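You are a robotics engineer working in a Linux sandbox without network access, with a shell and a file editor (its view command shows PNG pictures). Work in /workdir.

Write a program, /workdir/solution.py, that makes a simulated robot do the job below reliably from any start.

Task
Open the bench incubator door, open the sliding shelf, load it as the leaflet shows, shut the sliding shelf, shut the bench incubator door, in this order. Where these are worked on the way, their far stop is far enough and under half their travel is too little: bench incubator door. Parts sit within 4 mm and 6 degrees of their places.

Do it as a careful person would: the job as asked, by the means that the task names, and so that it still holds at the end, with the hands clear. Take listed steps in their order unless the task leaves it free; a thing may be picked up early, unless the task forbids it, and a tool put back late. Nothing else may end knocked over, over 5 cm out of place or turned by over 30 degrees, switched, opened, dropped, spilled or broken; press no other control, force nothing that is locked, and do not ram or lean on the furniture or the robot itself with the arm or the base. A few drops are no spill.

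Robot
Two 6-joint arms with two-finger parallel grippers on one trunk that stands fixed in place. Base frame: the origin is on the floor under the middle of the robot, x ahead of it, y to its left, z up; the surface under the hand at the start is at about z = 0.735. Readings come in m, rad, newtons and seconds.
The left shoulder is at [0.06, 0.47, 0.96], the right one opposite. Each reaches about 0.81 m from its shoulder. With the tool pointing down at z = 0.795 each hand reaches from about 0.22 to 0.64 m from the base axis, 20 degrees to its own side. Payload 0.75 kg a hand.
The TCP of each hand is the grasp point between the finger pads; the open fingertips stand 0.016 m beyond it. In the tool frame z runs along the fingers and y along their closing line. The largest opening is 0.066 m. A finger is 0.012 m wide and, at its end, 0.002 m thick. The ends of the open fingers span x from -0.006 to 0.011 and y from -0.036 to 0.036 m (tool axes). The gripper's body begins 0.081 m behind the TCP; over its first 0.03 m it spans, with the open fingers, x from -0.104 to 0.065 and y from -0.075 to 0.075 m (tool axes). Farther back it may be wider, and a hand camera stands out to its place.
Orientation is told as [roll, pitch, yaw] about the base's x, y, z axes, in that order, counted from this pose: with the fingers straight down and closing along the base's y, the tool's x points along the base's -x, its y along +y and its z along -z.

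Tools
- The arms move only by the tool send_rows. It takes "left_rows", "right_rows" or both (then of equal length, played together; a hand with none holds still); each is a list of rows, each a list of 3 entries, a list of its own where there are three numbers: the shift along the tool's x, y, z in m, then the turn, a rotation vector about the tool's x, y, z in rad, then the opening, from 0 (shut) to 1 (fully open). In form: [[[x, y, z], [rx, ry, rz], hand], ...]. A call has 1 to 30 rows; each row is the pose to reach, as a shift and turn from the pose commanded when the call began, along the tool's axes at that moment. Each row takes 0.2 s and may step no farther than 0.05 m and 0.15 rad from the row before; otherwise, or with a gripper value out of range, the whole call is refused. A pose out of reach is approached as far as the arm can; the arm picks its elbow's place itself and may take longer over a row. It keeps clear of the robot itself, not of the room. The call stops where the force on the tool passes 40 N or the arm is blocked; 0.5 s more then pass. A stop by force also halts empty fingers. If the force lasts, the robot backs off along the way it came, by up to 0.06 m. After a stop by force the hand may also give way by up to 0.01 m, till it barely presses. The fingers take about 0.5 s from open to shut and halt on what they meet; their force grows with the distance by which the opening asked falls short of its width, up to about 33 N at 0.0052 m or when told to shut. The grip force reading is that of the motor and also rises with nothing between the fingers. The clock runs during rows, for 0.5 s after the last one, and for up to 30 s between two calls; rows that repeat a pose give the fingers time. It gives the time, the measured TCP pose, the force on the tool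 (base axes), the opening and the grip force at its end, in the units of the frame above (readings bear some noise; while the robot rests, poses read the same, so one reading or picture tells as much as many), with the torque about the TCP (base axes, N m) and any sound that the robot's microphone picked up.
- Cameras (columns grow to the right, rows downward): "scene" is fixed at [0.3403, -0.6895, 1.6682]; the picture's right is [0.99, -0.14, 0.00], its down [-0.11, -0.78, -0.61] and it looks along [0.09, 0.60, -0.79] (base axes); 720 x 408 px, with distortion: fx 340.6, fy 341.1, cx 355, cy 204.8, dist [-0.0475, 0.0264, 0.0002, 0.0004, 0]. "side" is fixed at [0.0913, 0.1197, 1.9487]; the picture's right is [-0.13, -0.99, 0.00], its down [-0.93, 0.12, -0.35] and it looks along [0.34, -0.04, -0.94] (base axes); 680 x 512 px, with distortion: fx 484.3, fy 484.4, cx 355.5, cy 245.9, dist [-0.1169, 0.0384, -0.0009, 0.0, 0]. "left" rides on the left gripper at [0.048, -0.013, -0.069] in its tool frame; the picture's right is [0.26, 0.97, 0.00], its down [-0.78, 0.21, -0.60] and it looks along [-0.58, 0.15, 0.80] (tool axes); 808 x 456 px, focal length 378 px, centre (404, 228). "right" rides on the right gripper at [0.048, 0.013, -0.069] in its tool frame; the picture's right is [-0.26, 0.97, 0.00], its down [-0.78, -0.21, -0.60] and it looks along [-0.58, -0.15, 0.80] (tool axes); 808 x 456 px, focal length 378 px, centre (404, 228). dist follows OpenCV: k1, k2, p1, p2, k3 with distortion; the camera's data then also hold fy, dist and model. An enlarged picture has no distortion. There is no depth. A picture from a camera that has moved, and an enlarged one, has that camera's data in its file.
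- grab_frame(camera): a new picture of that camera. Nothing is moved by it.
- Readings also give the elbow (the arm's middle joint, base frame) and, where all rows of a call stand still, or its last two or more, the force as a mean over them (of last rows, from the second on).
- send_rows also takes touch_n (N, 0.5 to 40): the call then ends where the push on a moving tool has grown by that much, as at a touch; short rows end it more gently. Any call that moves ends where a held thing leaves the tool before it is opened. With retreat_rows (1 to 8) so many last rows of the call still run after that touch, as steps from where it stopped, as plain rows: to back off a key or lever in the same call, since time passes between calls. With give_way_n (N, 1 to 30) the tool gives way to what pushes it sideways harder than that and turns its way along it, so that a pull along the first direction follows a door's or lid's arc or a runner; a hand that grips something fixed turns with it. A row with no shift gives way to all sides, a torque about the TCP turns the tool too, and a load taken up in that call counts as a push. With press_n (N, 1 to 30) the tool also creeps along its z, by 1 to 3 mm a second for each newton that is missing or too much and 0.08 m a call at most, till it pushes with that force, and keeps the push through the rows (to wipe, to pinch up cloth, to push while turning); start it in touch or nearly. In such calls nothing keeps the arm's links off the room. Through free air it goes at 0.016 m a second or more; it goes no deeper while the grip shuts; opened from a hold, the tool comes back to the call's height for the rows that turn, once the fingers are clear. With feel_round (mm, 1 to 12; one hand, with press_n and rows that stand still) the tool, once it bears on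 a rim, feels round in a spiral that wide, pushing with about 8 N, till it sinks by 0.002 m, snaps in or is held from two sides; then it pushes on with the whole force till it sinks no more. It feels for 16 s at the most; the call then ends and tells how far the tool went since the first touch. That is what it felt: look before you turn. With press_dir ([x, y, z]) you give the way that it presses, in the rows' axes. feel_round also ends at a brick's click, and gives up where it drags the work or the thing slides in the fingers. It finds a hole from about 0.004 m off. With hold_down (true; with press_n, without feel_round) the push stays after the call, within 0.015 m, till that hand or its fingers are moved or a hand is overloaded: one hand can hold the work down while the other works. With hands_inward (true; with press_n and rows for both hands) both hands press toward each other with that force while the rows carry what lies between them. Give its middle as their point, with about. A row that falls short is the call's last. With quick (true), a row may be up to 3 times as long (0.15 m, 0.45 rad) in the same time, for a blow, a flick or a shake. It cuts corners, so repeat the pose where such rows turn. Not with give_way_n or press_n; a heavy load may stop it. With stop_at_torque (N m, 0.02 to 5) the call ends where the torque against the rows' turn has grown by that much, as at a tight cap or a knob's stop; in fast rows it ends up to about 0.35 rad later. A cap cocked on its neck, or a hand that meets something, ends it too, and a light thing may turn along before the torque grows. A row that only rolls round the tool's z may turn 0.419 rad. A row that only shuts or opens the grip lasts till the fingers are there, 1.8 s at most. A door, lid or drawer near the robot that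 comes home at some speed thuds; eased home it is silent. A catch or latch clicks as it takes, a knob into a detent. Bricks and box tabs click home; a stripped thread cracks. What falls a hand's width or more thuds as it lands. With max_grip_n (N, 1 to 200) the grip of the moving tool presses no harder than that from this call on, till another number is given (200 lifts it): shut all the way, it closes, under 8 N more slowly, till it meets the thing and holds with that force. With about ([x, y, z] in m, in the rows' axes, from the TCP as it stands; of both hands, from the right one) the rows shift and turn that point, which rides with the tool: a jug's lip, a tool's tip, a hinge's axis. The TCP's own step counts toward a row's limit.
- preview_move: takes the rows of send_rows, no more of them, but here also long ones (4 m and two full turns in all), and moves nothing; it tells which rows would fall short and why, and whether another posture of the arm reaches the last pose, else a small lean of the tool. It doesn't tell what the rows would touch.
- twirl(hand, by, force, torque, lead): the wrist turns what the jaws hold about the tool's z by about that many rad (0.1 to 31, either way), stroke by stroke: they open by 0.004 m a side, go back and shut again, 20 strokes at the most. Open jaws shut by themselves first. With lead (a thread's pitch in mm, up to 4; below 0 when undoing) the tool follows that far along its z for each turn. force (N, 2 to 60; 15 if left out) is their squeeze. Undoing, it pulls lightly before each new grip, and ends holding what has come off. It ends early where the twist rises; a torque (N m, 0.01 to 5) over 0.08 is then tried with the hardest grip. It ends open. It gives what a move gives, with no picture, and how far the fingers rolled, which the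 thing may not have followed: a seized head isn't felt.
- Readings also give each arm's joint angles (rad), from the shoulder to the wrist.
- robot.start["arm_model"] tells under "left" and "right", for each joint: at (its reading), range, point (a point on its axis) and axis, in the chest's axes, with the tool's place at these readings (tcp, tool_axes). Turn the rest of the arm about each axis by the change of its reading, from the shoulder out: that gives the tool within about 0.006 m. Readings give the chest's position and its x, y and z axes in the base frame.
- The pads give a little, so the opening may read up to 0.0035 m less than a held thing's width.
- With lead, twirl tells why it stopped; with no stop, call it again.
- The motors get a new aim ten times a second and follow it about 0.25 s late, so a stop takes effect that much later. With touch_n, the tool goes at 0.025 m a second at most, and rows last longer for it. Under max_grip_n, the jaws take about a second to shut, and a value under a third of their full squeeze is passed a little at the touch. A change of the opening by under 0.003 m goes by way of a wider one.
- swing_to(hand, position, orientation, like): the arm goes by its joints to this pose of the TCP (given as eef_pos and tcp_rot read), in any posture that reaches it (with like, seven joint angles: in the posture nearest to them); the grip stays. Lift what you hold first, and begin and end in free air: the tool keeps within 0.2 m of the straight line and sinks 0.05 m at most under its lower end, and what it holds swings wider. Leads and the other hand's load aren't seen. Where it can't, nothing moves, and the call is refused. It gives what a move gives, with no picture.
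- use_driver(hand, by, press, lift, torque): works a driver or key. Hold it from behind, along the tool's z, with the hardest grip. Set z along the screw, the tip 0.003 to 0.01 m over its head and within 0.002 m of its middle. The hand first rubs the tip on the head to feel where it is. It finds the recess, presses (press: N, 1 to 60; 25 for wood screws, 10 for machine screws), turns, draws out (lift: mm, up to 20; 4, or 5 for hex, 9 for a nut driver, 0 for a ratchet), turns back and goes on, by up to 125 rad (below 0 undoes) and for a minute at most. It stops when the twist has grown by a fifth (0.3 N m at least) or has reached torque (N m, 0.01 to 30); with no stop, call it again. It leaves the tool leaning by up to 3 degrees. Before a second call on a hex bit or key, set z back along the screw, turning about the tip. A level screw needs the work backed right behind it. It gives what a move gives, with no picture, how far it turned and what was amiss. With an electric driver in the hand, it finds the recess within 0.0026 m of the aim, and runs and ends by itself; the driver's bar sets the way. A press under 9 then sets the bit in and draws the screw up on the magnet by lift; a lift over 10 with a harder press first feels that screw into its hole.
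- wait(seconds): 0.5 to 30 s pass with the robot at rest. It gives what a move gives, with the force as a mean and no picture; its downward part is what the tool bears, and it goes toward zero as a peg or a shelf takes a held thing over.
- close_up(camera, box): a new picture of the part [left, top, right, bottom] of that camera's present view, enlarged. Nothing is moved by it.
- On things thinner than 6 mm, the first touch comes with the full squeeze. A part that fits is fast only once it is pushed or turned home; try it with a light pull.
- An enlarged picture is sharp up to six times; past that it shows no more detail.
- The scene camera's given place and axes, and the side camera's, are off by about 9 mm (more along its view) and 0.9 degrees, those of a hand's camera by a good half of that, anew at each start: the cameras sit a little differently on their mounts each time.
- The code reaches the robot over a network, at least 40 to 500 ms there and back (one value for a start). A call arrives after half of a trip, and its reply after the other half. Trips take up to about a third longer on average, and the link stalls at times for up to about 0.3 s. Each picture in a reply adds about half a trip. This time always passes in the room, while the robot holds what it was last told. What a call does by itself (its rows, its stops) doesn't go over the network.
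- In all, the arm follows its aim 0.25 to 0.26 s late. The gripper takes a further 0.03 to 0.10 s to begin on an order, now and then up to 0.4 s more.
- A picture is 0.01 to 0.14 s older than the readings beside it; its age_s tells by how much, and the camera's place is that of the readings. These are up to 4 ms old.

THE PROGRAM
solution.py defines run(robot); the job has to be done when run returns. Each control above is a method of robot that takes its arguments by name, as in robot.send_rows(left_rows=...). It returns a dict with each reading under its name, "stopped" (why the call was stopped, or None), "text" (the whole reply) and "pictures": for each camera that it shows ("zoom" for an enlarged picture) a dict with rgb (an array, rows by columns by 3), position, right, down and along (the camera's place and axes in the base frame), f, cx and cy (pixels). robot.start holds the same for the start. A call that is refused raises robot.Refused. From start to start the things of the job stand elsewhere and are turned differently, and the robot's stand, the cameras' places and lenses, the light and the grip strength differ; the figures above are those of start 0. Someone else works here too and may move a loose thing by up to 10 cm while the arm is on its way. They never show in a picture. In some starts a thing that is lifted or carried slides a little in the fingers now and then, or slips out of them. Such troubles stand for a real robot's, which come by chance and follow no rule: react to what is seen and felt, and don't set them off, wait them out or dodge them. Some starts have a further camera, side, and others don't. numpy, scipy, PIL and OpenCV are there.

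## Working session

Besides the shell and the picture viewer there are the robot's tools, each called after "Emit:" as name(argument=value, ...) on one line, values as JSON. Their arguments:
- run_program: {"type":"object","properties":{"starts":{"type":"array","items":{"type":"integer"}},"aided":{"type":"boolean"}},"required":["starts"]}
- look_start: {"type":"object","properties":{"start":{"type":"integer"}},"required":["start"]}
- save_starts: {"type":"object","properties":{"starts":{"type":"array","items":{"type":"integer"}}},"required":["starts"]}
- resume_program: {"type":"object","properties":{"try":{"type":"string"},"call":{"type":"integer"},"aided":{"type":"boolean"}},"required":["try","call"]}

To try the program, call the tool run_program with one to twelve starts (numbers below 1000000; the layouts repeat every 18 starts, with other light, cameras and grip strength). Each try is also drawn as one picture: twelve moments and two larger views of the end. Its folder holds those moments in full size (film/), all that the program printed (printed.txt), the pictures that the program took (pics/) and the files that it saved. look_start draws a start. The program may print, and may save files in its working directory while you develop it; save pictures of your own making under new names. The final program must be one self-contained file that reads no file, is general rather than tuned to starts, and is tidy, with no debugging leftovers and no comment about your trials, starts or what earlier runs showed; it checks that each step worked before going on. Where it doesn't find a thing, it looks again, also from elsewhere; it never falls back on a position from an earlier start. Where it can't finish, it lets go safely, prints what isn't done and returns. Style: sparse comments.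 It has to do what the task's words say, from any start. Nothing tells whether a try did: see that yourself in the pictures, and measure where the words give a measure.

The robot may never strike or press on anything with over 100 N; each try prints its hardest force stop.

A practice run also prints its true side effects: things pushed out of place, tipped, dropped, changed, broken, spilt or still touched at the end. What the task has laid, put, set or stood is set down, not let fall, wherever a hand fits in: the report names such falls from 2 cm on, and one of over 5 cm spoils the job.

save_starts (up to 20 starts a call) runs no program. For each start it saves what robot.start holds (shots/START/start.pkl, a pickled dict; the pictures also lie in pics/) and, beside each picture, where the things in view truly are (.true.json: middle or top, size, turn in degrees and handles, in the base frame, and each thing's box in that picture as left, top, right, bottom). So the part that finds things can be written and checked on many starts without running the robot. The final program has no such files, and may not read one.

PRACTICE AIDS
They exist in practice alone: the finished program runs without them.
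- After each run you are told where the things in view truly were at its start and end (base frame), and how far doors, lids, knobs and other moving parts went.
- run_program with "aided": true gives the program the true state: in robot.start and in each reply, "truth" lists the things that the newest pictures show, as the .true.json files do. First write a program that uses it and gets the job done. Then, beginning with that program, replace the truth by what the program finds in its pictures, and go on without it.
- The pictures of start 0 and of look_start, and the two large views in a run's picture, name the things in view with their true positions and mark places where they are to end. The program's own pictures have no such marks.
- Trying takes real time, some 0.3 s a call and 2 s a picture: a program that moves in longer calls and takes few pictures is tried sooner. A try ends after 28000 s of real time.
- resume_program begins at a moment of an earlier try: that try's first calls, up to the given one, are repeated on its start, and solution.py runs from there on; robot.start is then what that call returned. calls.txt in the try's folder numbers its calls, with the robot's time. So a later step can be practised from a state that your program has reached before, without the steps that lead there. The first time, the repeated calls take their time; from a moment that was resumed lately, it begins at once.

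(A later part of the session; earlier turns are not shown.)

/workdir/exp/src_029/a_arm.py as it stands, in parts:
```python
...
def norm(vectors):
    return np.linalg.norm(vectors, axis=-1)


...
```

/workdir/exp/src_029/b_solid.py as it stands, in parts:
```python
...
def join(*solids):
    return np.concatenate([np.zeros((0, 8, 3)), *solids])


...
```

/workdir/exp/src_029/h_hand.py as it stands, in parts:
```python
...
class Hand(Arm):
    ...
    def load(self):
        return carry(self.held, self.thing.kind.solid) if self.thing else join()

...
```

```bash
cd /workdir && for s in 202 203 204 205 207 210 211 212 213 214 215; do echo "== $s"; ./lg 029_start$s | grep 'RETRY\|UNCOVER' | cut -c1-170; done; for s in 214 215; do echo; ./lg 029_start$s | grep -B9 -A3 'REPLY.*force' | cut -c1-200; done
```

```text
== 202
[293] !!!! RETRY the hand has no room to set the logger down as it is held
== 203
== 204
== 205
[108] !!!! RETRY the logger is not where it was
== 207
[457] !!!! RETRY the hand has no room to set the dish down as it is held
[502] !!!! RETRY the hand has no room to set the dish down as it is held
[899] !!!! RETRY there is no way to move the dish
[916] !!!! RETRY there is no way to move the dish
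[933] !!!! RETRY there is no way to move the dish
[951] !!!! RETRY there is no way to move the dish
[972] !!!! RETRY there is no way to move the dish
[990] !!!! RETRY there is no way to move the dish
[1007] !!!! RETRY there is no way to move the dish
== 210
[107] !!!! RETRY the dish has moved
== 211
[456] !!!! RETRY the hand has no room to set the dish down as it is held
== 212
== 213
[86] !!!! RETRY the logger has moved
== 214
[832] !!!! RETRY the left arm was stopped: stopped in row 2 (left hand): the force on the tool passed its limit at 40 N (the readings are from after the stop); the comman
== 215
[411] !!!! RETRY the right arm was stopped: stopped in row 5 (right hand): the force on the tool passed its limit at 40 N (the readings are from after the stop); the comm
[415] !!!! RETRY the right arm was stopped: stopped in row 3 (right hand): the force on the tool passed its limit at 40 N (the readings are from after the stop); the comm

[819] shelf 0.004 0.0049 [-14.4 17.3 4.6]
[820] shelf 0.003 0.0046 [-13.4 16.5 5.2]
[821] shelf 0.002 0.0035 [-13.9 17.2 4.2]
[822] shelf 0.001 0.0018 [-14.4 17.5 4.2]
[823] shelf 0.0 0.0011 [-14.4 16.5 4.]
[824] shelf -0.001 0.0006 [-13.9 16.6 4.2]
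[825] shelf -0.002 -0.0007 [-17.6 20.4 5.6]
[826] shelf -0.003 -0.0008 [-21.9 25.9 7.1]
[827] shelf -0.004 -0.0009 [-21.4 23.1 8.]
[828] REPLY ['stopped in row 2 (left hand): the force on the tool passed its limit at 40 N (the readings are from after the stop); the commanded pose is now the measured one']
[832] !!!! RETRY the left arm was stopped: stopped in row 2 (left hand): the force on the tool passed its limit at 40 N (the readings are from after the stop); the commanded pose is now the measured o
[836] reach [-0.4 -0.6 0.3]
[838] shelf 0.006 0.0047 [13.3 -14.6 -9.2]

[400] aim [1.6 1. 0.8 0.1] [0. 9.7 0. -0.2 -8.5 -7.2]
[401] aim [-0.4 0.3 0.2 -0.1] [0. 11.7 0. 3. 0.2 0.8]
[402] aim [1.2 1. 0.7 -0.2] [0. 12.2 0. 1. -7.4 0.1]
[403] aim [0.9 -0. -0. -0.2] [0. 10.4 0. -3.6 -3. 4.1]
[404] aim [-0.3 -0.4 -0.3 -0.1] [0. 17. 0. -1.3 2.5 3.5]
[406] load carrier 0.42 97 [1.1 -0.1 -0.5 -0.5 -47.8 -0.1] 0.0052 [0.4, 3.1, 0.3] 0.0deg tilt2
[406] highest [0.5 1.5 2.9] 1.5028
[408] load carrier 0.47 98 [-0.5 -0. 0.6 -0.1 12.4 0.2] 0.0052 [1.2, 4.1, 0.7] -0.4deg tilt0
[408] highest [1.2 2.4 0.7] 1.5776
[411] REPLY ['stopped in row 5 (right hand): the force on the tool passed its limit at 40 N (the readings are from after the stop); the commanded pose is now the measured one']
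[411] !!!! RETRY the right arm was stopped: stopped in row 5 (right hand): the force on the tool passed its limit at 40 N (the readings are from after the stop); the commanded pose is now the measured
[415] REPLY ['stopped in row 3 (right hand): the force on the tool passed its limit at 40 N (the readings are from after the stop); the commanded pose is now the measured one']
[415] !!!! RETRY the right arm was stopped: stopped in row 3 (right hand): the force on the tool passed its limit at 40 N (the readings are from after the stop); the commanded pose is now the measured
[426] MISSES? carrier 0.31 62 [-0.1 -0.2 0.2] [3.5, 4.7, 0.8] -0.2deg tilt0
[426] shelf 3 0.41 1262 [0.2 -0.1 -1.] [0.6 2.7 -1.] [79.8, 0.1988]
```

```bash
cd /workdir && for r in runs/029_start*; do s=$(basename $r); echo "== $s"; ./lg $s | awk '/shutting the shelf/{f=1} /shutting the door/{f=0} f' | grep ' shelf [-0]' | grep -v 'shelf [0-9] ' | sed 's/^\[[0-9]*\] shelf//' | python3 -c "
import sys,re,numpy as np
R=[list(map(float,re.findall(r'-?[\d.]+',l))) for l in sys.stdin]
if R:
  R=np.array(R); print(R[0,2:], ' '.join(f'{r[0]*1e3:.0f}:{r[1]*1e3:.1f}/{np.linalg.norm(r[2:]-R[0,2:]):.0f}' for r in R))
"; done; head -c 600 runs/028_start110/calls.txt; ./lg 029_start215 | sed -n '/STEP 7/,/STEP 8/p' | cut -c1-200
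```

```text
== 029_start202
[-15.   15.6   5.6] 6:7.8/0 5:6.4/0 4:5.4/1 3:4.7/1 2:3.2/1 1:2.4/1 0:1.1/1 -1:0.8/5 -2:0.7/11 -3:0.7/11 -4:0.6/10
== 029_start203
[-15.2  15.9   4.4] 6:10.7/0 5:9.0/1 4:7.7/1 3:6.5/0 2:6.1/2 1:5.0/1 0:3.7/1 -1:2.5/1 -2:1.2/2 -3:0.6/4 -4:0.5/8 -5:0.4/4 -6:0.4/10 -7:0.4/17
== 029_start204
[-13.6  14.1   4.2] 6:7.9/0 5:7.3/1 4:6.6/1 3:5.9/1 2:5.4/2 1:3.8/2 0:2.4/2 -1:1.2/3 -2:1.1/7 -3:1.0/10
== 029_start205
[-13.3  15.    4.6] 6:7.8/0 5:7.1/3 4:6.1/2 3:5.4/1 2:3.4/1 1:2.5/3 0:1.6/2 -1:1.3/6 -2:1.2/10 -3:1.1/14
== 029_start206
== 029_start207
== 029_start210
[-15.4  21.9   3.8] 6:6.3/0 5:6.1/1 4:5.8/2 3:4.5/2 2:2.1/2 1:1.9/11 0:1.7/2 -1:0.5/2 -2:0.4/6 -3:0.4/5 -4:0.3/10
== 029_start211
[-14.5  16.4   4.4] 6:7.5/0 5:6.2/1 4:5.0/1 3:4.7/2 2:3.6/1 1:2.3/2 0:1.8/3 -1:1.7/7 -2:1.6/9
== 029_start212
[-14.2  16.9   5.9] 6:6.9/0 5:6.3/2 4:4.6/5 3:3.8/2 2:3.5/2 1:2.0/2 0:1.2/4 -1:1.1/2 -2:1.1/9
== 029_start213
[-15.6  20.1   4.5] 6:8.3/0 5:7.5/1 4:6.4/1 3:5.6/1 2:4.7/0 1:3.2/5 0:2.3/2 -1:1.8/1 -2:1.5/1 -3:-0.4/2 -4:-0.8/2 -5:-0.9/4 -6:-1.2/9
== 029_start214
[-12.3  17.4   4.5] 6:7.4/0 5:6.2/2 4:4.9/2 3:4.6/2 2:3.5/2 1:1.8/2 0:1.1/2 -1:0.6/2 -2:-0.7/6 -3:-0.8/13 -4:-0.9/11 6:4.7/43 5:4.8/4 4:4.7/2 3:2.4/2 2:1.3/3 1:0.1/2 0:-0.1/2 -1:-0.9/4 -2:-1.1/12
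== 029_start215
[-12.3  15.    7. ] 6:6.6/0 5:5.2/2 4:3.8/2 3:3.3/3 2:1.9/2 1:1.1/1 0:0.8/5 -1:0.8/6 -2:0.7/8 -3:0.6/12
1 1.0 s swing_to
2 5.3 s send_rows
3 6.5 s swing_to
4 9.8 s send_rows
5 10.2 s grab_frame
6 13.3 s send_rows
7 13.7 s grab_frame
8 18.1 s send_rows
9 18.5 s grab_frame
10 22.0 s send_rows
11 22.4 s grab_frame
12 26.8 s send_rows
13 27.2 s grab_frame
14 30.3 s send_rows
15 30.7 s grab_frame
16 35.0 s send_rows
17 35.5 s grab_frame
18 40.4 s send_rows
19 40.8 s grab_frame
20 44.1 s send_rows
21 44.5 s grab_frame
22 49.3 s send_rows
23 49.7 s grab_frame
24 53.8 s send_rows
25 54.2 s grab_frame
26 57.4 s send_rows
27 57.8 s grab_frame
28 62.1 s send_rows
29 62.5 s grab_frame
30 65.8 s send_rows
31[373] ==== STEP 7 loading part 3 (carrier) t 813.7 cpu 105
[373] MOVE carrier right 92 (6, 0, 20, 0.75, 0, 1.6, 0.0) [334.1 -225.3] None
[383] shelf 3 0.38 1242 [1.4 2. -0.5] [0.7 2.8 -0.5] [79.8, 0.1991]
[386] fit carrier 1 0.81 144 [-1.7 -0.6 -0.9 0. 0. 2.5] off [1.9, 2.5, -0.8] 0.0deg tilt0
[388] fit carrier 1 0.7 91 [0.6 1.4 0. -0. 0. -0.6] off [2.5, 3.9, 0.0] -0.0deg tilt0
[388] fit carrier 2 0.51 234 [0.3 0.8 0.7 0. -0. 0.2] off [2.2, 3.4, 0.7] 0.0deg tilt0
[389] reach [0.7 -0.8 1.]
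[390] gripped carrier 0.0052 0.006
[392] load carrier 0.66 96 [-0.6 -0.1 0.7 -0.7 7.6 0.4] 0.0052 [2.8, 3.8, 0.6] 0.3deg tilt0
[397] load carrier 0.61 96 [0. -0. 0.1 -0.3 0.6 -0.1] 0.0052 [1.2, 2.6, 1.2] 0.1deg tilt1
[398] reach [-0.4 0.1 -1.3]
[399] load carrier 0.53 97 [-1.7 0. 0.2 -0.3 42. -0.8] 0.0052 [0.7, 4.5, 0.9] 0.2deg tilt0
[400] reach [-0.8 -0.1 -1.]
[400] aim [1.6 1. 0.8 0.1] [0. 9.7 0. -0.2 -8.5 -7.2]
[401] aim [-0.4 0.3 0.2 -0.1] [0. 11.7 0. 3. 0.2 0.8]
[402] aim [1.2 1. 0.7 -0.2] [0. 12.2 0. 1. -7.4 0.1]
[403] aim [0.9 -0. -0. -0.2] [0. 10.4 0. -3.6 -3. 4.1]
[404] aim [-0.3 -0.4 -0.3 -0.1] [0. 17. 0. -1.3 2.5 3.5]
[406] load carrier 0.42 97 [1.1 -0.1 -0.5 -0.5 -47.8 -0.1] 0.0052 [0.4, 3.1, 0.3] 0.0deg tilt2
[406] highest [0.5 1.5 2.9] 1.5028
[408] load carrier 0.47 98 [-0.5 -0. 0.6 -0.1 12.4 0.2] 0.0052 [1.2, 4.1, 0.7] -0.4deg tilt0
[408] highest [1.2 2.4 0.7] 1.5776
[411] REPLY ['stopped in row 5 (right hand): the force on the tool passed its limit at 40 N (the readings are from after the stop); the commanded pose is now the measured one']
[411] !!!! RETRY the right arm was stopped: stopped in row 5 (right hand): the force on the tool passed its limit at 40 N (the readings are from after the stop); the commanded pose is now the measured
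[415] REPLY ['stopped in row 3 (right hand): the force on the tool passed its limit at 40 N (the readings are from after the stop); the commanded pose is now the measured one']
[415] !!!! RETRY the right arm was stopped: stopped in row 3 (right hand): the force on the tool passed its limit at 40 N (the readings are from after the stop); the commanded pose is now the measured
[426] MISSES? carrier 0.31 62 [-0.1 -0.2 0.2] [3.5, 4.7, 0.8] -0.2deg tilt0
[426] shelf 3 0.41 1262 [0.2 -0.1 -1.] [0.6 2.7 -1.] [79.8, 0.1988]
[430] shelf 2 0.36 928 [-0.1 0. -0.6] [0.6 2.7 -0.6] [79.8, 0.1988]
[430] check 0.49 279 [3.2 2.3 -0.2 -7.1 12.5 7.7]
[430] CHECK [0.3, 2.2, 1.2] 0.2deg tilt0 seat [2.6, 2.7, 0.0] 0.1deg tilt0 err [-2.2 -0.6 1.2] 2.3315 False
[431] ==== STEP 8 loading part 4 (dish) t 929.6 cpu 111
```

```bash
cd /workdir && cat src/a_arm.py
```

```text
"""Load a bench incubator as its leaflet shows, with two soft arms and their hand cameras.

A sweep of pictures calibrates both arms and finds the incubator and the parts by their edges.
Each move is planned against a box model of the bench, and each step is checked in new pictures.
"""
import contextlib
import copy
import functools
import itertools

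import cv2
import numpy as np
from scipy import ndimage, sparse
from scipy.sparse.csgraph import dijkstra
from scipy.spatial.transform import Rotation

DOWN = np.diag([-1.0, 1.0, -1.0])
UP = np.array([0, 0, 1.0])
SPAN = 0.066
TIP = 0.0164
PAD = 0.0033
WRIST = np.array([0, 0, 0, 1, 1, 1])
RANDOM = np.random.default_rng(0)


class Mishap(Exception):
    """A step went wrong."""


class Retry(Mishap):
    """A step went wrong in a way that a fresh attempt can mend."""


# ---------------------------------------------------------------- geometry

def turn(vector):
    return cv2.Rodrigues(np.asarray(vector, float).reshape(3, 1))[0]


def rotvec(matrix):
    return Rotation.from_matrix(matrix).as_rotvec()


def about(axis, angles):
    angles = np.asarray(angles, float)
    i, j = (axis + 1) % 3, (axis + 2) % 3
    out = np.zeros(angles.shape + (3, 3))
    out[..., axis, axis] = 1
    out[..., i, i] = out[..., j, j] = np.cos(angles)
    out[..., j, i] = np.sin(angles)
    out[..., i, j] = -np.sin(angles)
    return out


def pose(rotation, place=(0, 0, 0)):
    out = np.zeros(np.shape(rotation)[:-2] + (4, 4))
    out[..., :3, :3], out[..., :3, 3], out[..., 3, 3] = rotation, place, 1
    return out


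def flat(x=0.0, y=0.0, z=0.0, yaw=0.0):
    return pose(about(2, yaw), (x, y, z))


def twist(six):
    return pose(turn(six[3:]), six[:3])


def inverse(frame):
    return np.linalg.inv(frame)


def carry(frame, points):
    return np.asarray(points, float) @ frame[:3, :3].T + frame[:3, 3]


def yaw_of(frame):
    return np.arctan2(frame[1, 0], frame[0, 0])


def norm(vectors):
    return np.linalg.norm(vectors, axis=-1)


def unit(vectors):
    return vectors / (norm(vectors)[..., None] + 1e-12)


def between(first, last, count):
    spin = rotvec(last[:3, :3] @ first[:3, :3].T)
    return np.array([pose(turn(spin * t) @ first[:3, :3], first[:3, 3] * (1 - t) + last[:3, 3] * t)
                     for t in np.linspace(0, 1, count)])


# ---------------------------------------------------------------- arms

class Link:
    """The robot together with its latest readings."""

    def __init__(self, robot):
        self.robot = robot
        self.readings, self.clicks = robot.start, 0

    def call(self, name, **arguments):
        try:
            reply = getattr(self.robot, name)(**arguments)
        except self.robot.Refused as refusal:
            raise Retry(f"{name} was refused: {refusal}") from None
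        if "time_s" in reply:
            self.readings = reply
        self.clicks += "click" in str(reply.get("heard"))
        return reply


class Arm:
    """One arm, steered in true joint angles: the readings plus the calibrated offsets."""

    def __init__(self, link, name):
        self.link, self.name = link, name
        self.side = 1 if name == "left" else -1
        start = link.robot.start
        model = start["arm_model"][name]
        points = np.array(model["point"])
        upper = points[3] - points[1]
        self.shoulder = points[1] + start["chest position"]
        self.upper, self.fore = norm(upper), norm(points[5] - points[3])
        self.hand = norm(model["tcp"] - points[5])
        self.crook = np.arccos(upper[2] / self.upper) - model["at"][1]
        self.limits = np.array(model["range"])[[0, 1, 3, 4, 5, 6]] + [0.17, -0.17]
        self.offsets = np.zeros(6)
        self.mount = self.given_mount = inverse(self.read_pose()) @ given_camera(start["pictures"][name])
        self.ordered = self.open_shot = None
        self.opening = SPAN
        self.heading = np.zeros(6)
        self.trim = np.zeros(6)
        self.aimed = self.q

    def frames(self, q):
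        """Tool pose, a point on each joint's axis, and the axes."""
        q = np.asarray(q, float)
        waist = about(2, q[..., 0])
        fore = waist @ about(1, q[..., 1] + q[..., 2])
        rolled = fore @ about(2, q[..., 3])
        tool = rolled @ about(1, q[..., 4]) @ about(2, q[..., 5])
        elbow = self.shoulder + self.upper * (waist @ about(1, q[..., 1] + self.crook))[..., 2]
        wrist = elbow + self.fore * fore[..., 2]
        shoulder = np.broadcast_to(self.shoulder, elbow.shape)
        points = np.stack([shoulder, shoulder, elbow, wrist, wrist, wrist], -2)
        axes = np.stack([waist[..., 2], waist[..., 1], waist[..., 1],
                         fore[..., 2], rolled[..., 1], tool[..., 2]], -2)
        return pose(tool, wrist + self.hand * tool[..., 2]), points, axes

    def forward(self, q):
        return self.frames(q)[0]

    def angles(self, tool):
        tool = np.asarray(tool)
        reach = tool[..., :3, 3] - self.hand * tool[..., :3, 2] - self.shoulder
        cosine = (norm(reach) ** 2 - self.upper ** 2 - self.fore ** 2) / (2 * self.upper * self.fore)
        bend = np.arccos(np.clip(cosine, -1, 1))
        waist = np.arctan2(reach[..., 1], reach[..., 0])
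        lean = (np.arctan2(norm(reach[..., :2]), reach[..., 2])
                - np.arctan2(self.fore * np.sin(bend), self.upper + self.fore * np.cos(bend)))
        rest = np.swapaxes(about(2, waist) @ about(1, lean + bend), -1, -2) @ tool[..., :3, :3]
        return np.stack([waist, lean - self.crook, bend + self.crook,
                         np.arctan2(rest[..., 1, 2], rest[..., 0, 2]),
                         np.arccos(np.clip(rest[..., 2, 2], -1, 1)),
                         np.arctan2(rest[..., 2, 1], -rest[..., 2, 0])], -1)

    def allows(self, q, slack=0.0):
        inside = (q > self.limits[:, 0] - slack) & (q < self.limits[:, 1] + slack)
        return inside.all(-1) & (q[..., 2] - self.crook > 0.52 - slack) & (q[..., 4] > 0.3 - slack)

    def read_pose(self):
        readings = self.link.readings
        rotation = Rotation.from_euler("xyz", readings[self.name + "_tcp_rot"]).as_matrix() @ DOWN
        return pose(rotation, readings[self.name + "_eef_pos"])

    @property
    def q(self):
        return self.angles(self.read_pose()) + self.offsets

    @property
    def tool(self):
        return self.forward(self.q)

    @property
    def gap(self):
        return self.link.readings[self.name + "_opening"]

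    @property
    def force(self):
        return np.array(self.link.readings[self.name + "_wrist_force"])

    def order_for(self, q, heading):
        """The pose to command so that sag and friction leave the joints at q."""
        tool, points, axes = self.frames(q)
        weights = ((2, 7.8, (points[1] + points[2]) / 2), (3, 8.8, (points[2] + points[3]) / 2),
                   (5, 8.8, carry(tool, [-0.01, 0, -0.11])))
        torque = np.zeros(6)
        for joints, weight, place in weights:
            torque[:joints] += (axes * np.cross(place - points, [0, 0, -weight])).sum(1)[:joints]
        sag = torque * [0, 0.003, 0.0022, 0.011, 0, 0]
        friction = np.abs(torque) * [0, 0.0016, 0, 0, 0, 0] + [0.0037, 0.008, 0.009, 0.0027, 0.004, 0.0035]
        return self.forward(q - self.offsets - sag + friction * heading + self.trim)

    def resync(self):
        """Make the commanded pose known again, where the arm stands."""
        self.heading, self.trim, self.aimed = np.zeros(6), np.zeros(6), self.q
        order = self.order_for(self.q, self.heading)
        angles = Rotation.from_matrix(order[:3, :3] @ DOWN).as_euler("xyz")
        self.ordered = self.read_pose()
        self.link.call("swing_to", hand=self.name, position=order[:3, 3].tolist(), orientation=angles.tolist())
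        self.ordered = order

    def play(self, path):
        """Send one row for each set of joint angles."""
        if self.ordered is None:
            self.resync()
        orders, last = [self.ordered], self.aimed
        for q in path:
            self.heading = np.clip(self.heading + (q - last) / 0.0005, -1, 1)
            order, last = self.order_for(q, self.heading), q
            step = inverse(orders[-1]) @ order
            count = int(max(norm(step[:3, 3]) / 0.048, norm(rotvec(step[:3, :3])) / 0.145))
            orders.extend(between(orders[-1], order, count + 2)[1:])
        self.aimed = last
        for first in range(1, len(orders), 30):
            self.send(orders[first:first + 30])

    def send(self, orders):
        steps = inverse(self.ordered) @ np.array(orders)
        rows = [[step[:3, 3].tolist(), rotvec(step[:3, :3]).tolist(), self.opening / SPAN] for step in steps]
        reply = self.link.call("send_rows", **{self.name + "_rows": rows})
        self.ordered = None if reply["stopped"] else orders[-1]
        if reply["stopped"]:
            self.aimed = self.q
            raise Retry(f"the {self.name} arm was stopped: {reply['stopped']}")

    def follow(self, corners, pace=0.035):
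        """Go through joint angles, easing in and out; pace is the longest step of a row."""
        corners = np.vstack([self.aimed, corners])
        steps = np.diff(corners, axis=0)
        sizes = np.maximum(norm(steps * [0.5, 0.4, 0.3, 0.2, 0.2, 0]), 0.27 * np.abs(steps[:, 0] - steps[:, 5]))
        along = np.r_[0, np.cumsum(sizes + 1e-9)]
        for count in itertools.count(2):
            row = np.arange(count)
            speeds = np.minimum(pace, np.minimum(0.008 * (row + 1) ** 1.3, 0.0012 * (count - row) ** 2))
            if speeds.sum() >= along[-1]:
                break
        marks = np.cumsum(speeds) / speeds.sum() * along[-1]
        self.play(np.stack([np.interp(marks, along, joint) for joint in corners.T], 1))

    def line(self, goal, pace=0.02):
        self.follow(self.angles(between(self.forward(self.aimed), goal, 9)[1:]), pace)

    def correct(self):
        """Push on with the joints that fell short, and bring back those that went too far."""
        error = self.aimed - self.q
        turning = (error * self.heading < 0.9 * np.abs(error)) & (np.abs(error) > 0.004)
        self.heading = np.where(turning, np.sign(error), self.heading)
        self.trim += 0.7 * error.clip(-0.008, 0.008) * ~turning
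        self.play([self.aimed] * 2)

    def relax(self):
        """Order the pose that the arm has, so that it stops pushing."""
        self.aimed, self.heading = self.q, np.zeros(6)
        self.play([self.aimed])

    def aim(self, goal, point):
        """Trim the wrist so that the shoulder alone takes a point of the hand to its place at goal.

        The heavy joints stick and slip, so they rest; a fading shake frees the light ones of friction.
        """
        self.aimed, self.heading = self.q, np.zeros(6)
        for done in range(9):
            q = self.q
            for _ in range(2):
                tool, points, axes = self.frames(q)
                here = carry(tool, point)
                effect = np.c_[np.cross(axes, here - points), 0.05 * axes[:, 2]].T * [0, 1, 0, 1, 1, 1]
                error = np.r_[carry(goal, point) - here, 0.05 * rotvec(goal[:3, :3] @ tool[:3, :3].T)[2]]
                q = q + np.linalg.solve(effect.T @ effect + 1e-4 * np.eye(6), effect.T @ error)
            change = np.clip((q - self.q) * WRIST, -0.05, 0.05)
            dbg('      aim', effect @ change * 1e3, (q - self.q) * 1e3)  # DEV
            if done and norm((effect @ change)[[0, 1, 3]]) < 0.00035 + 0.00006 * done:
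                break
            self.trim += (self.aimed - self.q) * (1 - 0.6 * WRIST)
            self.aimed = self.q + change
            self.send([self.order_for(self.aimed + WRIST * shake / 1000, self.heading)
                       for shake in (17, -17, 14, -13, 11, -10, 8, -6, 4, 0)])

    def dip(self, height):
        """Lower the hand to a height by the shoulder alone."""
        tool = self.forward(self.aimed)
        self.follow(self.aimed + np.eye(6)[1] * (tool[2, 3] - height) / norm((tool[:3, 3] - self.shoulder)[:2]), 0.003)

    def stir(self):
        """Feel for an opening: the wrist leads the fingertips out along a small spiral and back."""
        radii = np.r_[np.linspace(0.008, 0.021, 20), np.linspace(0.018, 0, 8)]
        self.send([self.order_for(self.aimed + radius * np.array([0, 0, 0, np.cos(row), np.sin(row), 0]), self.heading)
                   for row, radius in enumerate(radii)])

    def grip(self, opening):
        if self.ordered is None:
            self.resync()
        self.opening = float(np.clip(opening, 0, SPAN))
        self.send([self.ordered])

    def look(self):
        shot = Shot(self, self.link.call("grab_frame", camera=self.name)["pictures"][self.name])
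        if self.opening == SPAN:
            self.open_shot = shot
        return shot


def given_camera(picture):
    axes = np.stack([picture["right"], picture["down"], picture["along"]], 1)
    return pose(Rotation.from_matrix(axes).as_matrix(), picture["position"])
```

```bash
cd /workdir && cat > /tmp/a.py <<'E'
import pickle,numpy as np
np.set_printoptions(precision=3,suppress=True,linewidth=200)
st,L=pickle.load(open('runs/029_start215/log.pkl','rb'))
for i in range(394,420):
    e=L[i-1]; r=e['read']
    print(i,e['name'],len(e['args'].get('right_rows',[])),np.array(r['right_eef_pos']),np.array(r['right_tcp_rot']),np.array(r['right_wrist_force']),np.array(r['right_joint angles']) if 'right_joint angles' in r else [k for k in r if 'joint' in k],r['right_opening'])
E
python3 /tmp/a.py; ls runs/029_start215/pics | wc -l; ls runs/029_start215/pics | sed -n 1,4p; grep -c grab <(head -409 runs/029_start215/calls.txt)
```

```text
394 send_rows 14 [ 0.31  -0.214  1.045] [-0.054  0.697 -1.381] [  2.5   1.2 -10.2] [ 0.435 -0.126  0.     1.923  0.721  1.295  1.609] 0.0052
395 send_rows 24 [0.406 0.115 0.907] [-0.018  0.723 -1.633] [-7.3 -9.2  2.5] [0.925 0.89  0.    0.831 0.522 0.862 2.321] 0.0052
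396 send_rows 4 [0.404 0.115 0.877] [-0.023  0.721 -1.637] [2.4 2.9 5.3] [0.927 0.916 0.    0.885 0.557 0.799 2.271] 0.0052
397 grab_frame 0 [0.404 0.115 0.877] [-0.023  0.721 -1.637] [2.4 2.9 5.3] [0.927 0.916 0.    0.885 0.557 0.799 2.271] 0.0052
398 send_rows 7 [0.405 0.132 0.859] [-0.025  0.722 -1.637] [-18.7 -26.3   1.1] [0.942 1.014 0.    0.756 0.538 0.817 2.309] 0.0052
399 grab_frame 0 [0.405 0.132 0.859] [-0.025  0.722 -1.637] [-18.7 -26.3   1.1] [0.942 1.014 0.    0.756 0.538 0.817 2.309] 0.0052
400 send_rows 4 [0.405 0.13  0.859] [-0.018  0.689 -1.637] [-19.  -25.8  -0.4] [0.948 1.023 0.    0.723 0.485 0.853 2.356] 0.0052
401 send_rows 10 [0.406 0.131 0.861] [-0.003  0.693 -1.625] [-11.  -13.9  -3.3] [0.948 1.023 0.    0.717 0.48  0.852 2.353] 0.0052
402 send_rows 10 [0.405 0.13  0.861] [-0.012  0.691 -1.628] [ 7.1  8.7 -0.4] [0.948 1.023 0.    0.717 0.483 0.857 2.353] 0.0052
403 send_rows 10 [0.405 0.131 0.861] [-0.008  0.696 -1.625] [ 4.4  4.7 -2.6] [0.948 1.023 0.    0.721 0.489 0.85  2.346] 0.0052
404 send_rows 10 [0.407 0.132 0.865] [-0.003  0.698 -1.625] [-3.5 -6.8 -0.2] [0.948 1.023 0.    0.707 0.48  0.857 2.356] 0.0052
405 send_rows 4 [0.406 0.132 0.851] [-0.016  0.688 -1.635] [3.8 6.2 7.2] [0.948 1.045 0.    0.703 0.485 0.85  2.356] 0.0052
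406 grab_frame 0 [0.406 0.132 0.851] [-0.016  0.688 -1.635] [3.8 6.2 7.2] [0.948 1.045 0.    0.703 0.485 0.85  2.356] 0.0052
407 send_rows 28 [0.406 0.132 0.849] [-0.021  0.695 -1.646] [4.3 6.6 4.7] [0.948 1.047 0.    0.71  0.494 0.838 2.353] 0.0052
408 grab_frame 0 [0.406 0.132 0.849] [-0.021  0.695 -1.646] [4.3 6.6 4.7] [0.948 1.047 0.    0.71  0.494 0.838 2.353] 0.0052
409 send_rows 1 [0.407 0.133 0.849] [-0.021  0.698 -1.644] [12.7 18.2  0.6] [0.946 1.047 0.    0.714 0.499 0.833 2.347] 0.0052
410 send_rows 1 [0.407 0.132 0.846] [-0.021  0.695 -1.649] [14.  18.2 -1.9] [0.948 1.047 0.    0.723 0.497 0.826 2.349] 0.0101
411 send_rows 10 [0.405 0.127 0.859] [-0.012  0.705 -1.63 ] [-16.2 -21.5   0. ] [0.942 0.998 0.    0.778 0.517 0.817 2.316] 0.0101
412 send_rows 0 [0.405 0.128 0.86 ] [-0.012  0.707 -1.63 ] [-17.7 -22.6   0.8] [0.942 0.998 0.    0.775 0.515 0.817 2.316] 0.0101
413 swing_to 0 [0.405 0.128 0.86 ] [-0.012  0.707 -1.629] [11.3 15.1 -0.3] [0.942 1.    0.    0.773 0.518 0.82  2.314] 0.0101
414 send_rows 1 [0.405 0.128 0.86 ] [-0.012  0.708 -1.628] [10.9 14.5  0.3] [0.942 0.998 0.    0.775 0.518 0.819 2.314] 0.0101
415 send_rows 8 [0.403 0.127 0.861] [-0.018  0.711 -1.63 ] [-16.2 -18.8  -0.2] [0.942 0.988 0.    0.794 0.527 0.813 2.306] 0.0101
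416 send_rows 0 [0.403 0.127 0.861] [-0.018  0.711 -1.63 ] [-13.7 -19.1  -0.3] [0.942 0.988 0.    0.792 0.527 0.813 2.306] 0.0101
417 swing_to 0 [0.403 0.127 0.862] [-0.016  0.712 -1.627] [11.8 13.5 -0.4] [0.942 0.988 0.    0.792 0.529 0.813 2.302] 0.0101
418 send_rows 1 [0.403 0.127 0.862] [-0.016  0.712 -1.627] [ 8.7 12.  -0.7] [0.942 0.988 0.    0.792 0.531 0.813 2.302] 0.0101
419 send_rows 6 [0.398 0.118 0.893] [-0.019  0.707 -1.632] [18.1 24.7 -5.4] [0.941 0.901 0.    0.855 0.515 0.838 2.325] 0.0101
428
000_left.json
000_left.png
000_right.json
000_right.png
99
```

```bash
cd /workdir && cat exp/mock.py | head -80; cat ed.py; cat src/b_solid.py
```

```text
exec(open('/workdir/exp/m.py').read())
sys.path.insert(0,'/workdir'); import tr
OUT=float(os.environ.get('OUT',.195))
V=int(os.environ.get('V',0))
def dbg(*a):
    if V>1: print(*a)
def off(*a): return ''
def moving(): return ''
def say(m):
    ST['moves']+=1; ST['worst']=max(ST['worst'],m.cost)
    if V: print(f'{time.process_time():.0f}s',m.thing.kind.name,m.arm.name,round(m.cost),m.grasp.args,m.thing.frame[:2,3],None if m.spot is None else (m.spot[:2,3],round(yaw_of(m.spot),2)),flush=True)
def kind_of(t):
    return {'dish':DISH,'pan':PAN,'logger':LOGGER,'carrier':CARRIER}.get(kind(t)) or FLASKS['orange' if 'orange' in t['name'] else 'blue']
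Hand.q=property(lambda s:getattr(s,'aimed',np.zeros(6)))
Hand.gap=property(lambda s:s.opening if s.opening>0 else s.next_gap)
def _play(s,path,**k): ST['rows']+=len(path)+5; s.aimed=path[-1]
Hand.play=_play
Hand.force=np.zeros(3)
Hand.send=lambda s,o,**k:None
Hand.resync=lambda s:None
Hand.aim=lambda s,g,p:setattr(s,'aimed',s.angles(g))
Hand.dip=lambda s,z:s.line(shifted(s.tool,(z-s.tool[2,3]+.002)*UP))
Hand.look=lambda s:(ST.__setitem__('pics',ST['pics']+1),s.open_shot.stand(s.tool))[1]
class Fit:
    def __init__(s,e,g,*a,**k): s.frame,s.support,s.count,s.change=g,.7,100,np.zeros(6)
_pick=Hand.pick
def pick(s,t,g): s.next_gap=g.width; _pick(s,t,g)
Hand.pick=pick
_sd=Hand.set_down
def sd(s,f,*a): _sd(s,f,*a)
Hand.set_down=sd
Arm.correct=lambda s:None
def settle(s,seat,t,h): t.frame=seat.frame(s.bench); return seat.takes(t,s.bench)
_legs=Roadmap.search
def legs(s,n,m):
    t=time.process_time(); r=_legs(s,n,m)
    if V and (m<.02 or time.process_time()-t>1): print('      search',m,len(r),round(time.process_time()-t,1),s.at_ends*1e3)
    if r: ST['margin']=min(ST['margin'],m)
    return r
Roadmap.search=legs
def mkjob(n):
    global ST; ST=dict(rows=0,pics=0,moves=0,worst=0,margin=1)
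    st=start(n); J=Job(FR(st)); T=tr.truth(n); y0=[t for t in T if 'door' in t['name']][0]['pivot'][1]+.17
    b=Bench(flat(.51,y0,.735)); b.things=[Thing(kind_of(t),tframe(t)) for t in T if kind(t)]
    fl=join(*[t.solid for t in b.things if t.kind in FLASKS.values()]).reshape(-1,3)*1000
    b.tray=block(*np.c_[fl.min(0)-20,fl.max(0)+20][:2],(0,759))
    J.bench=J.left.bench=J.right.bench=b
    for h in J.hands: h.aimed=h.angles(h.rest); h.open_shot=Shot(h,st['pictures'][h.name]); h.next_gap=.011
    return J
def whole(n):
    J=mkjob(n); t=time.process_time()
    def g():
        for h in J.hands: h.next_gap=.011
    try:
        K=int(os.environ.get('K',0))
        if K:
            b=J.bench; b.angle=DOOR_OPEN; b.deck=b.deck_at(OUT); J.drawn=OUT
            for s in J.seats[:K]: settle(J,s,J.loose(s.kind)[0],None)
            for s in J.seats[K:]: J.fill(s)
            raise Retry('ok')
        J.make_room(); g(); J.open_door(); J.bench.angle=DOOR_OPEN; J.make_room(); g(); J.open_shelf(); J.bench.slide(J.bench.deck_at(OUT)); J.drawn=OUT
        for s in J.seats: J.fill(s)
        J.review()
        g(); J.slide_shelf([.005,0]); J.shut_door(); r='ok'
    except Retry as e: r=e
    print(n,r,ST,round(time.process_time()-t),flush=True)
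Job.open_door=lambda s:(s.swing_door(s.left,[s.halfway()]),s.swing_door(s.right,[DOOR_OPEN]))
if __name__=='__main__':
    for n in sys.argv[1:]: whole(int(n))
def sub(f, a, b, n=1):
    f='/workdir/src/'+f if '/' not in f else f
    s=open(f).read(); assert s.count(a)==n, (f, a, s.count(a)); open(f,'w').write(s.replace(a,b))
def between(f, a, b, new):
    f='/workdir/src/'+f if '/' not in f else f
    s=open(f).read(); assert s.count(a)==1,(a,s.count(a)); i=s.index(a); j=s.index(b,i+1) if b else len(s); open(f,'w').write(s[:i]+new+s[j:])


# ---------------------------------------------------------------- solids

CORNERS = np.array(list(itertools.product((-1, 1), repeat=3)), float)[:, ::-1]


def block(x, y, z, frame=np.eye(4)):
    """The eight corners of a box, from its limits in mm."""
    limits = np.array([x, y, z]) / 1000
    return carry(frame, limits.mean(1) + CORNERS * np.ptp(limits, axis=1) / 2)[None]


def loft(*sections):
    """Solids between rectangles (z, x from, x to, y from, y to) in mm."""
    rings = [[(x, y, z) for y in (y0, y1) for x in (x0, x1)] for z, x0, x1, y0, y1 in sections]
    return np.array([a + b for a, b in zip(rings, rings[1:])]) / 1000


def join(*solids):
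    return np.concatenate([np.zeros((0, 8, 3)), *solids])


FINGER = loft((16.4, -1.7, 8.5, 0, 2), (-52, -23, 30, 0, 25), (-75, -17, 24, 0, 25))
PALM = join(loft((-75, -20, 19, -75, 75), (-97.5, -27, 19, -75, 75)),
            loft((-97, -38, 14, -15, 15), (-133, -42, 18, -18, 18)),
            loft((-92, -106, -80, -21, 21), (-137, -106, -30, -21, 21)),
            loft((-68, 44, 62, -25, -3), (-91, 19, 65, -26, 0)))
WRIST_LINK = join(block((-15, 14), (-27, 27), (-12, 62)), block((-36, 12), (-17, 17), (10, 67)))
FOREARM = loft((15, -18, 18, -24, 24), (-70, -22, 22, -27, 27), (-330, -40, 40, -40, 40))


def fingers(gap):
    one = FINGER + [0, gap / 2, 0]
    return join(one, one * [1, -1, 1])


def arm_solids(arm, q, gap, load=join()):
    """The solids of hand, load and forearm for each row of q."""
    tool, points, axes = arm.frames(q)
    groups = [(tool, join(fingers(gap), PALM * [1, arm.side, 1], load))]
    for along, solid in ((axes[:, 5], WRIST_LINK), (axes[:, 3], FOREARM)):
        groups.append((pose(np.stack([np.cross(axes[:, 4], along), axes[:, 4], along], -1), points[:, 5]), solid))
    return np.concatenate([solids @ np.swapaxes(frames[:, None, :3, :3], -1, -2) + frames[:, None, None, :3, 3]
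                           for frames, solids in groups], 1)


def box_axes(boxes):
    edges = boxes[:, [1, 2, 4]] - boxes[:, :1]
    return boxes.mean(1), unit(edges), norm(edges) / 2


def clearance(solids, boxes, enough=0.02):
    """For each group of convex solids, its separation from the nearest box (below zero: overlap)."""
    result = np.full(len(solids), enough)
    low, high = solids.min(2), solids.max(2)
    close = np.ones(solids.shape[:2] + (len(boxes),), bool)
    for axis in range(3):
        close &= low[..., axis, None] < boxes[..., axis].max(1) + enough
        close &= high[..., axis, None] > boxes[..., axis].min(1) - enough
    middles, axes, halves = box_axes(boxes)
    pairs = np.argwhere(close)
    for first in range(0, len(pairs), 3000):
        group, part, box = pairs[first:first + 3000].T
        local = (solids[group, part] - middles[box, None]) @ np.swapaxes(axes[box], 1, 2)
        square = (np.maximum(local.min(1), -local.max(1)) - halves[box]).max(1)
        near = square < enough
        local, half = local[near], halves[box[near]]
        edges = local[:, [1, 2, 4, 5, 6, 7]] - local[:, [0, 0, 0, 1, 2, 3]]
        faces = np.cross(edges[:, [0, 0, 0, 1, 1]], edges[:, [1, 2, 5, 2, 5]])
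        ways = unit(np.concatenate([faces, np.cross(edges[:, :, None], np.eye(3)).reshape(-1, 18, 3) + 1e-8], 1))
        spans = local @ np.swapaxes(ways, 1, 2)
        apart = np.maximum(spans.min(1), -spans.max(1)) - (np.abs(ways) @ half[:, :, None])[..., 0]
        np.minimum.at(result, group[near], np.maximum(square[near], apart.max(1, initial=-1)))
    return result


def hidden(eye, points, boxes):
    """Which points have a box between them and the eye."""
    middles, axes, halves = box_axes(boxes)
    start = np.einsum("bij,bj->bi", axes, eye - middles)[:, None]
    rays = (points - eye) @ np.swapaxes(axes, 1, 2) + 1e-12
    reach = np.abs((halves[:, None] - 0.0003) / rays)
    enter, leave = (-start / rays - reach).max(2), (-start / rays + reach).min(2)
    return ((enter < leave) & (enter > 0) & (leave < 1)).any(0)
```

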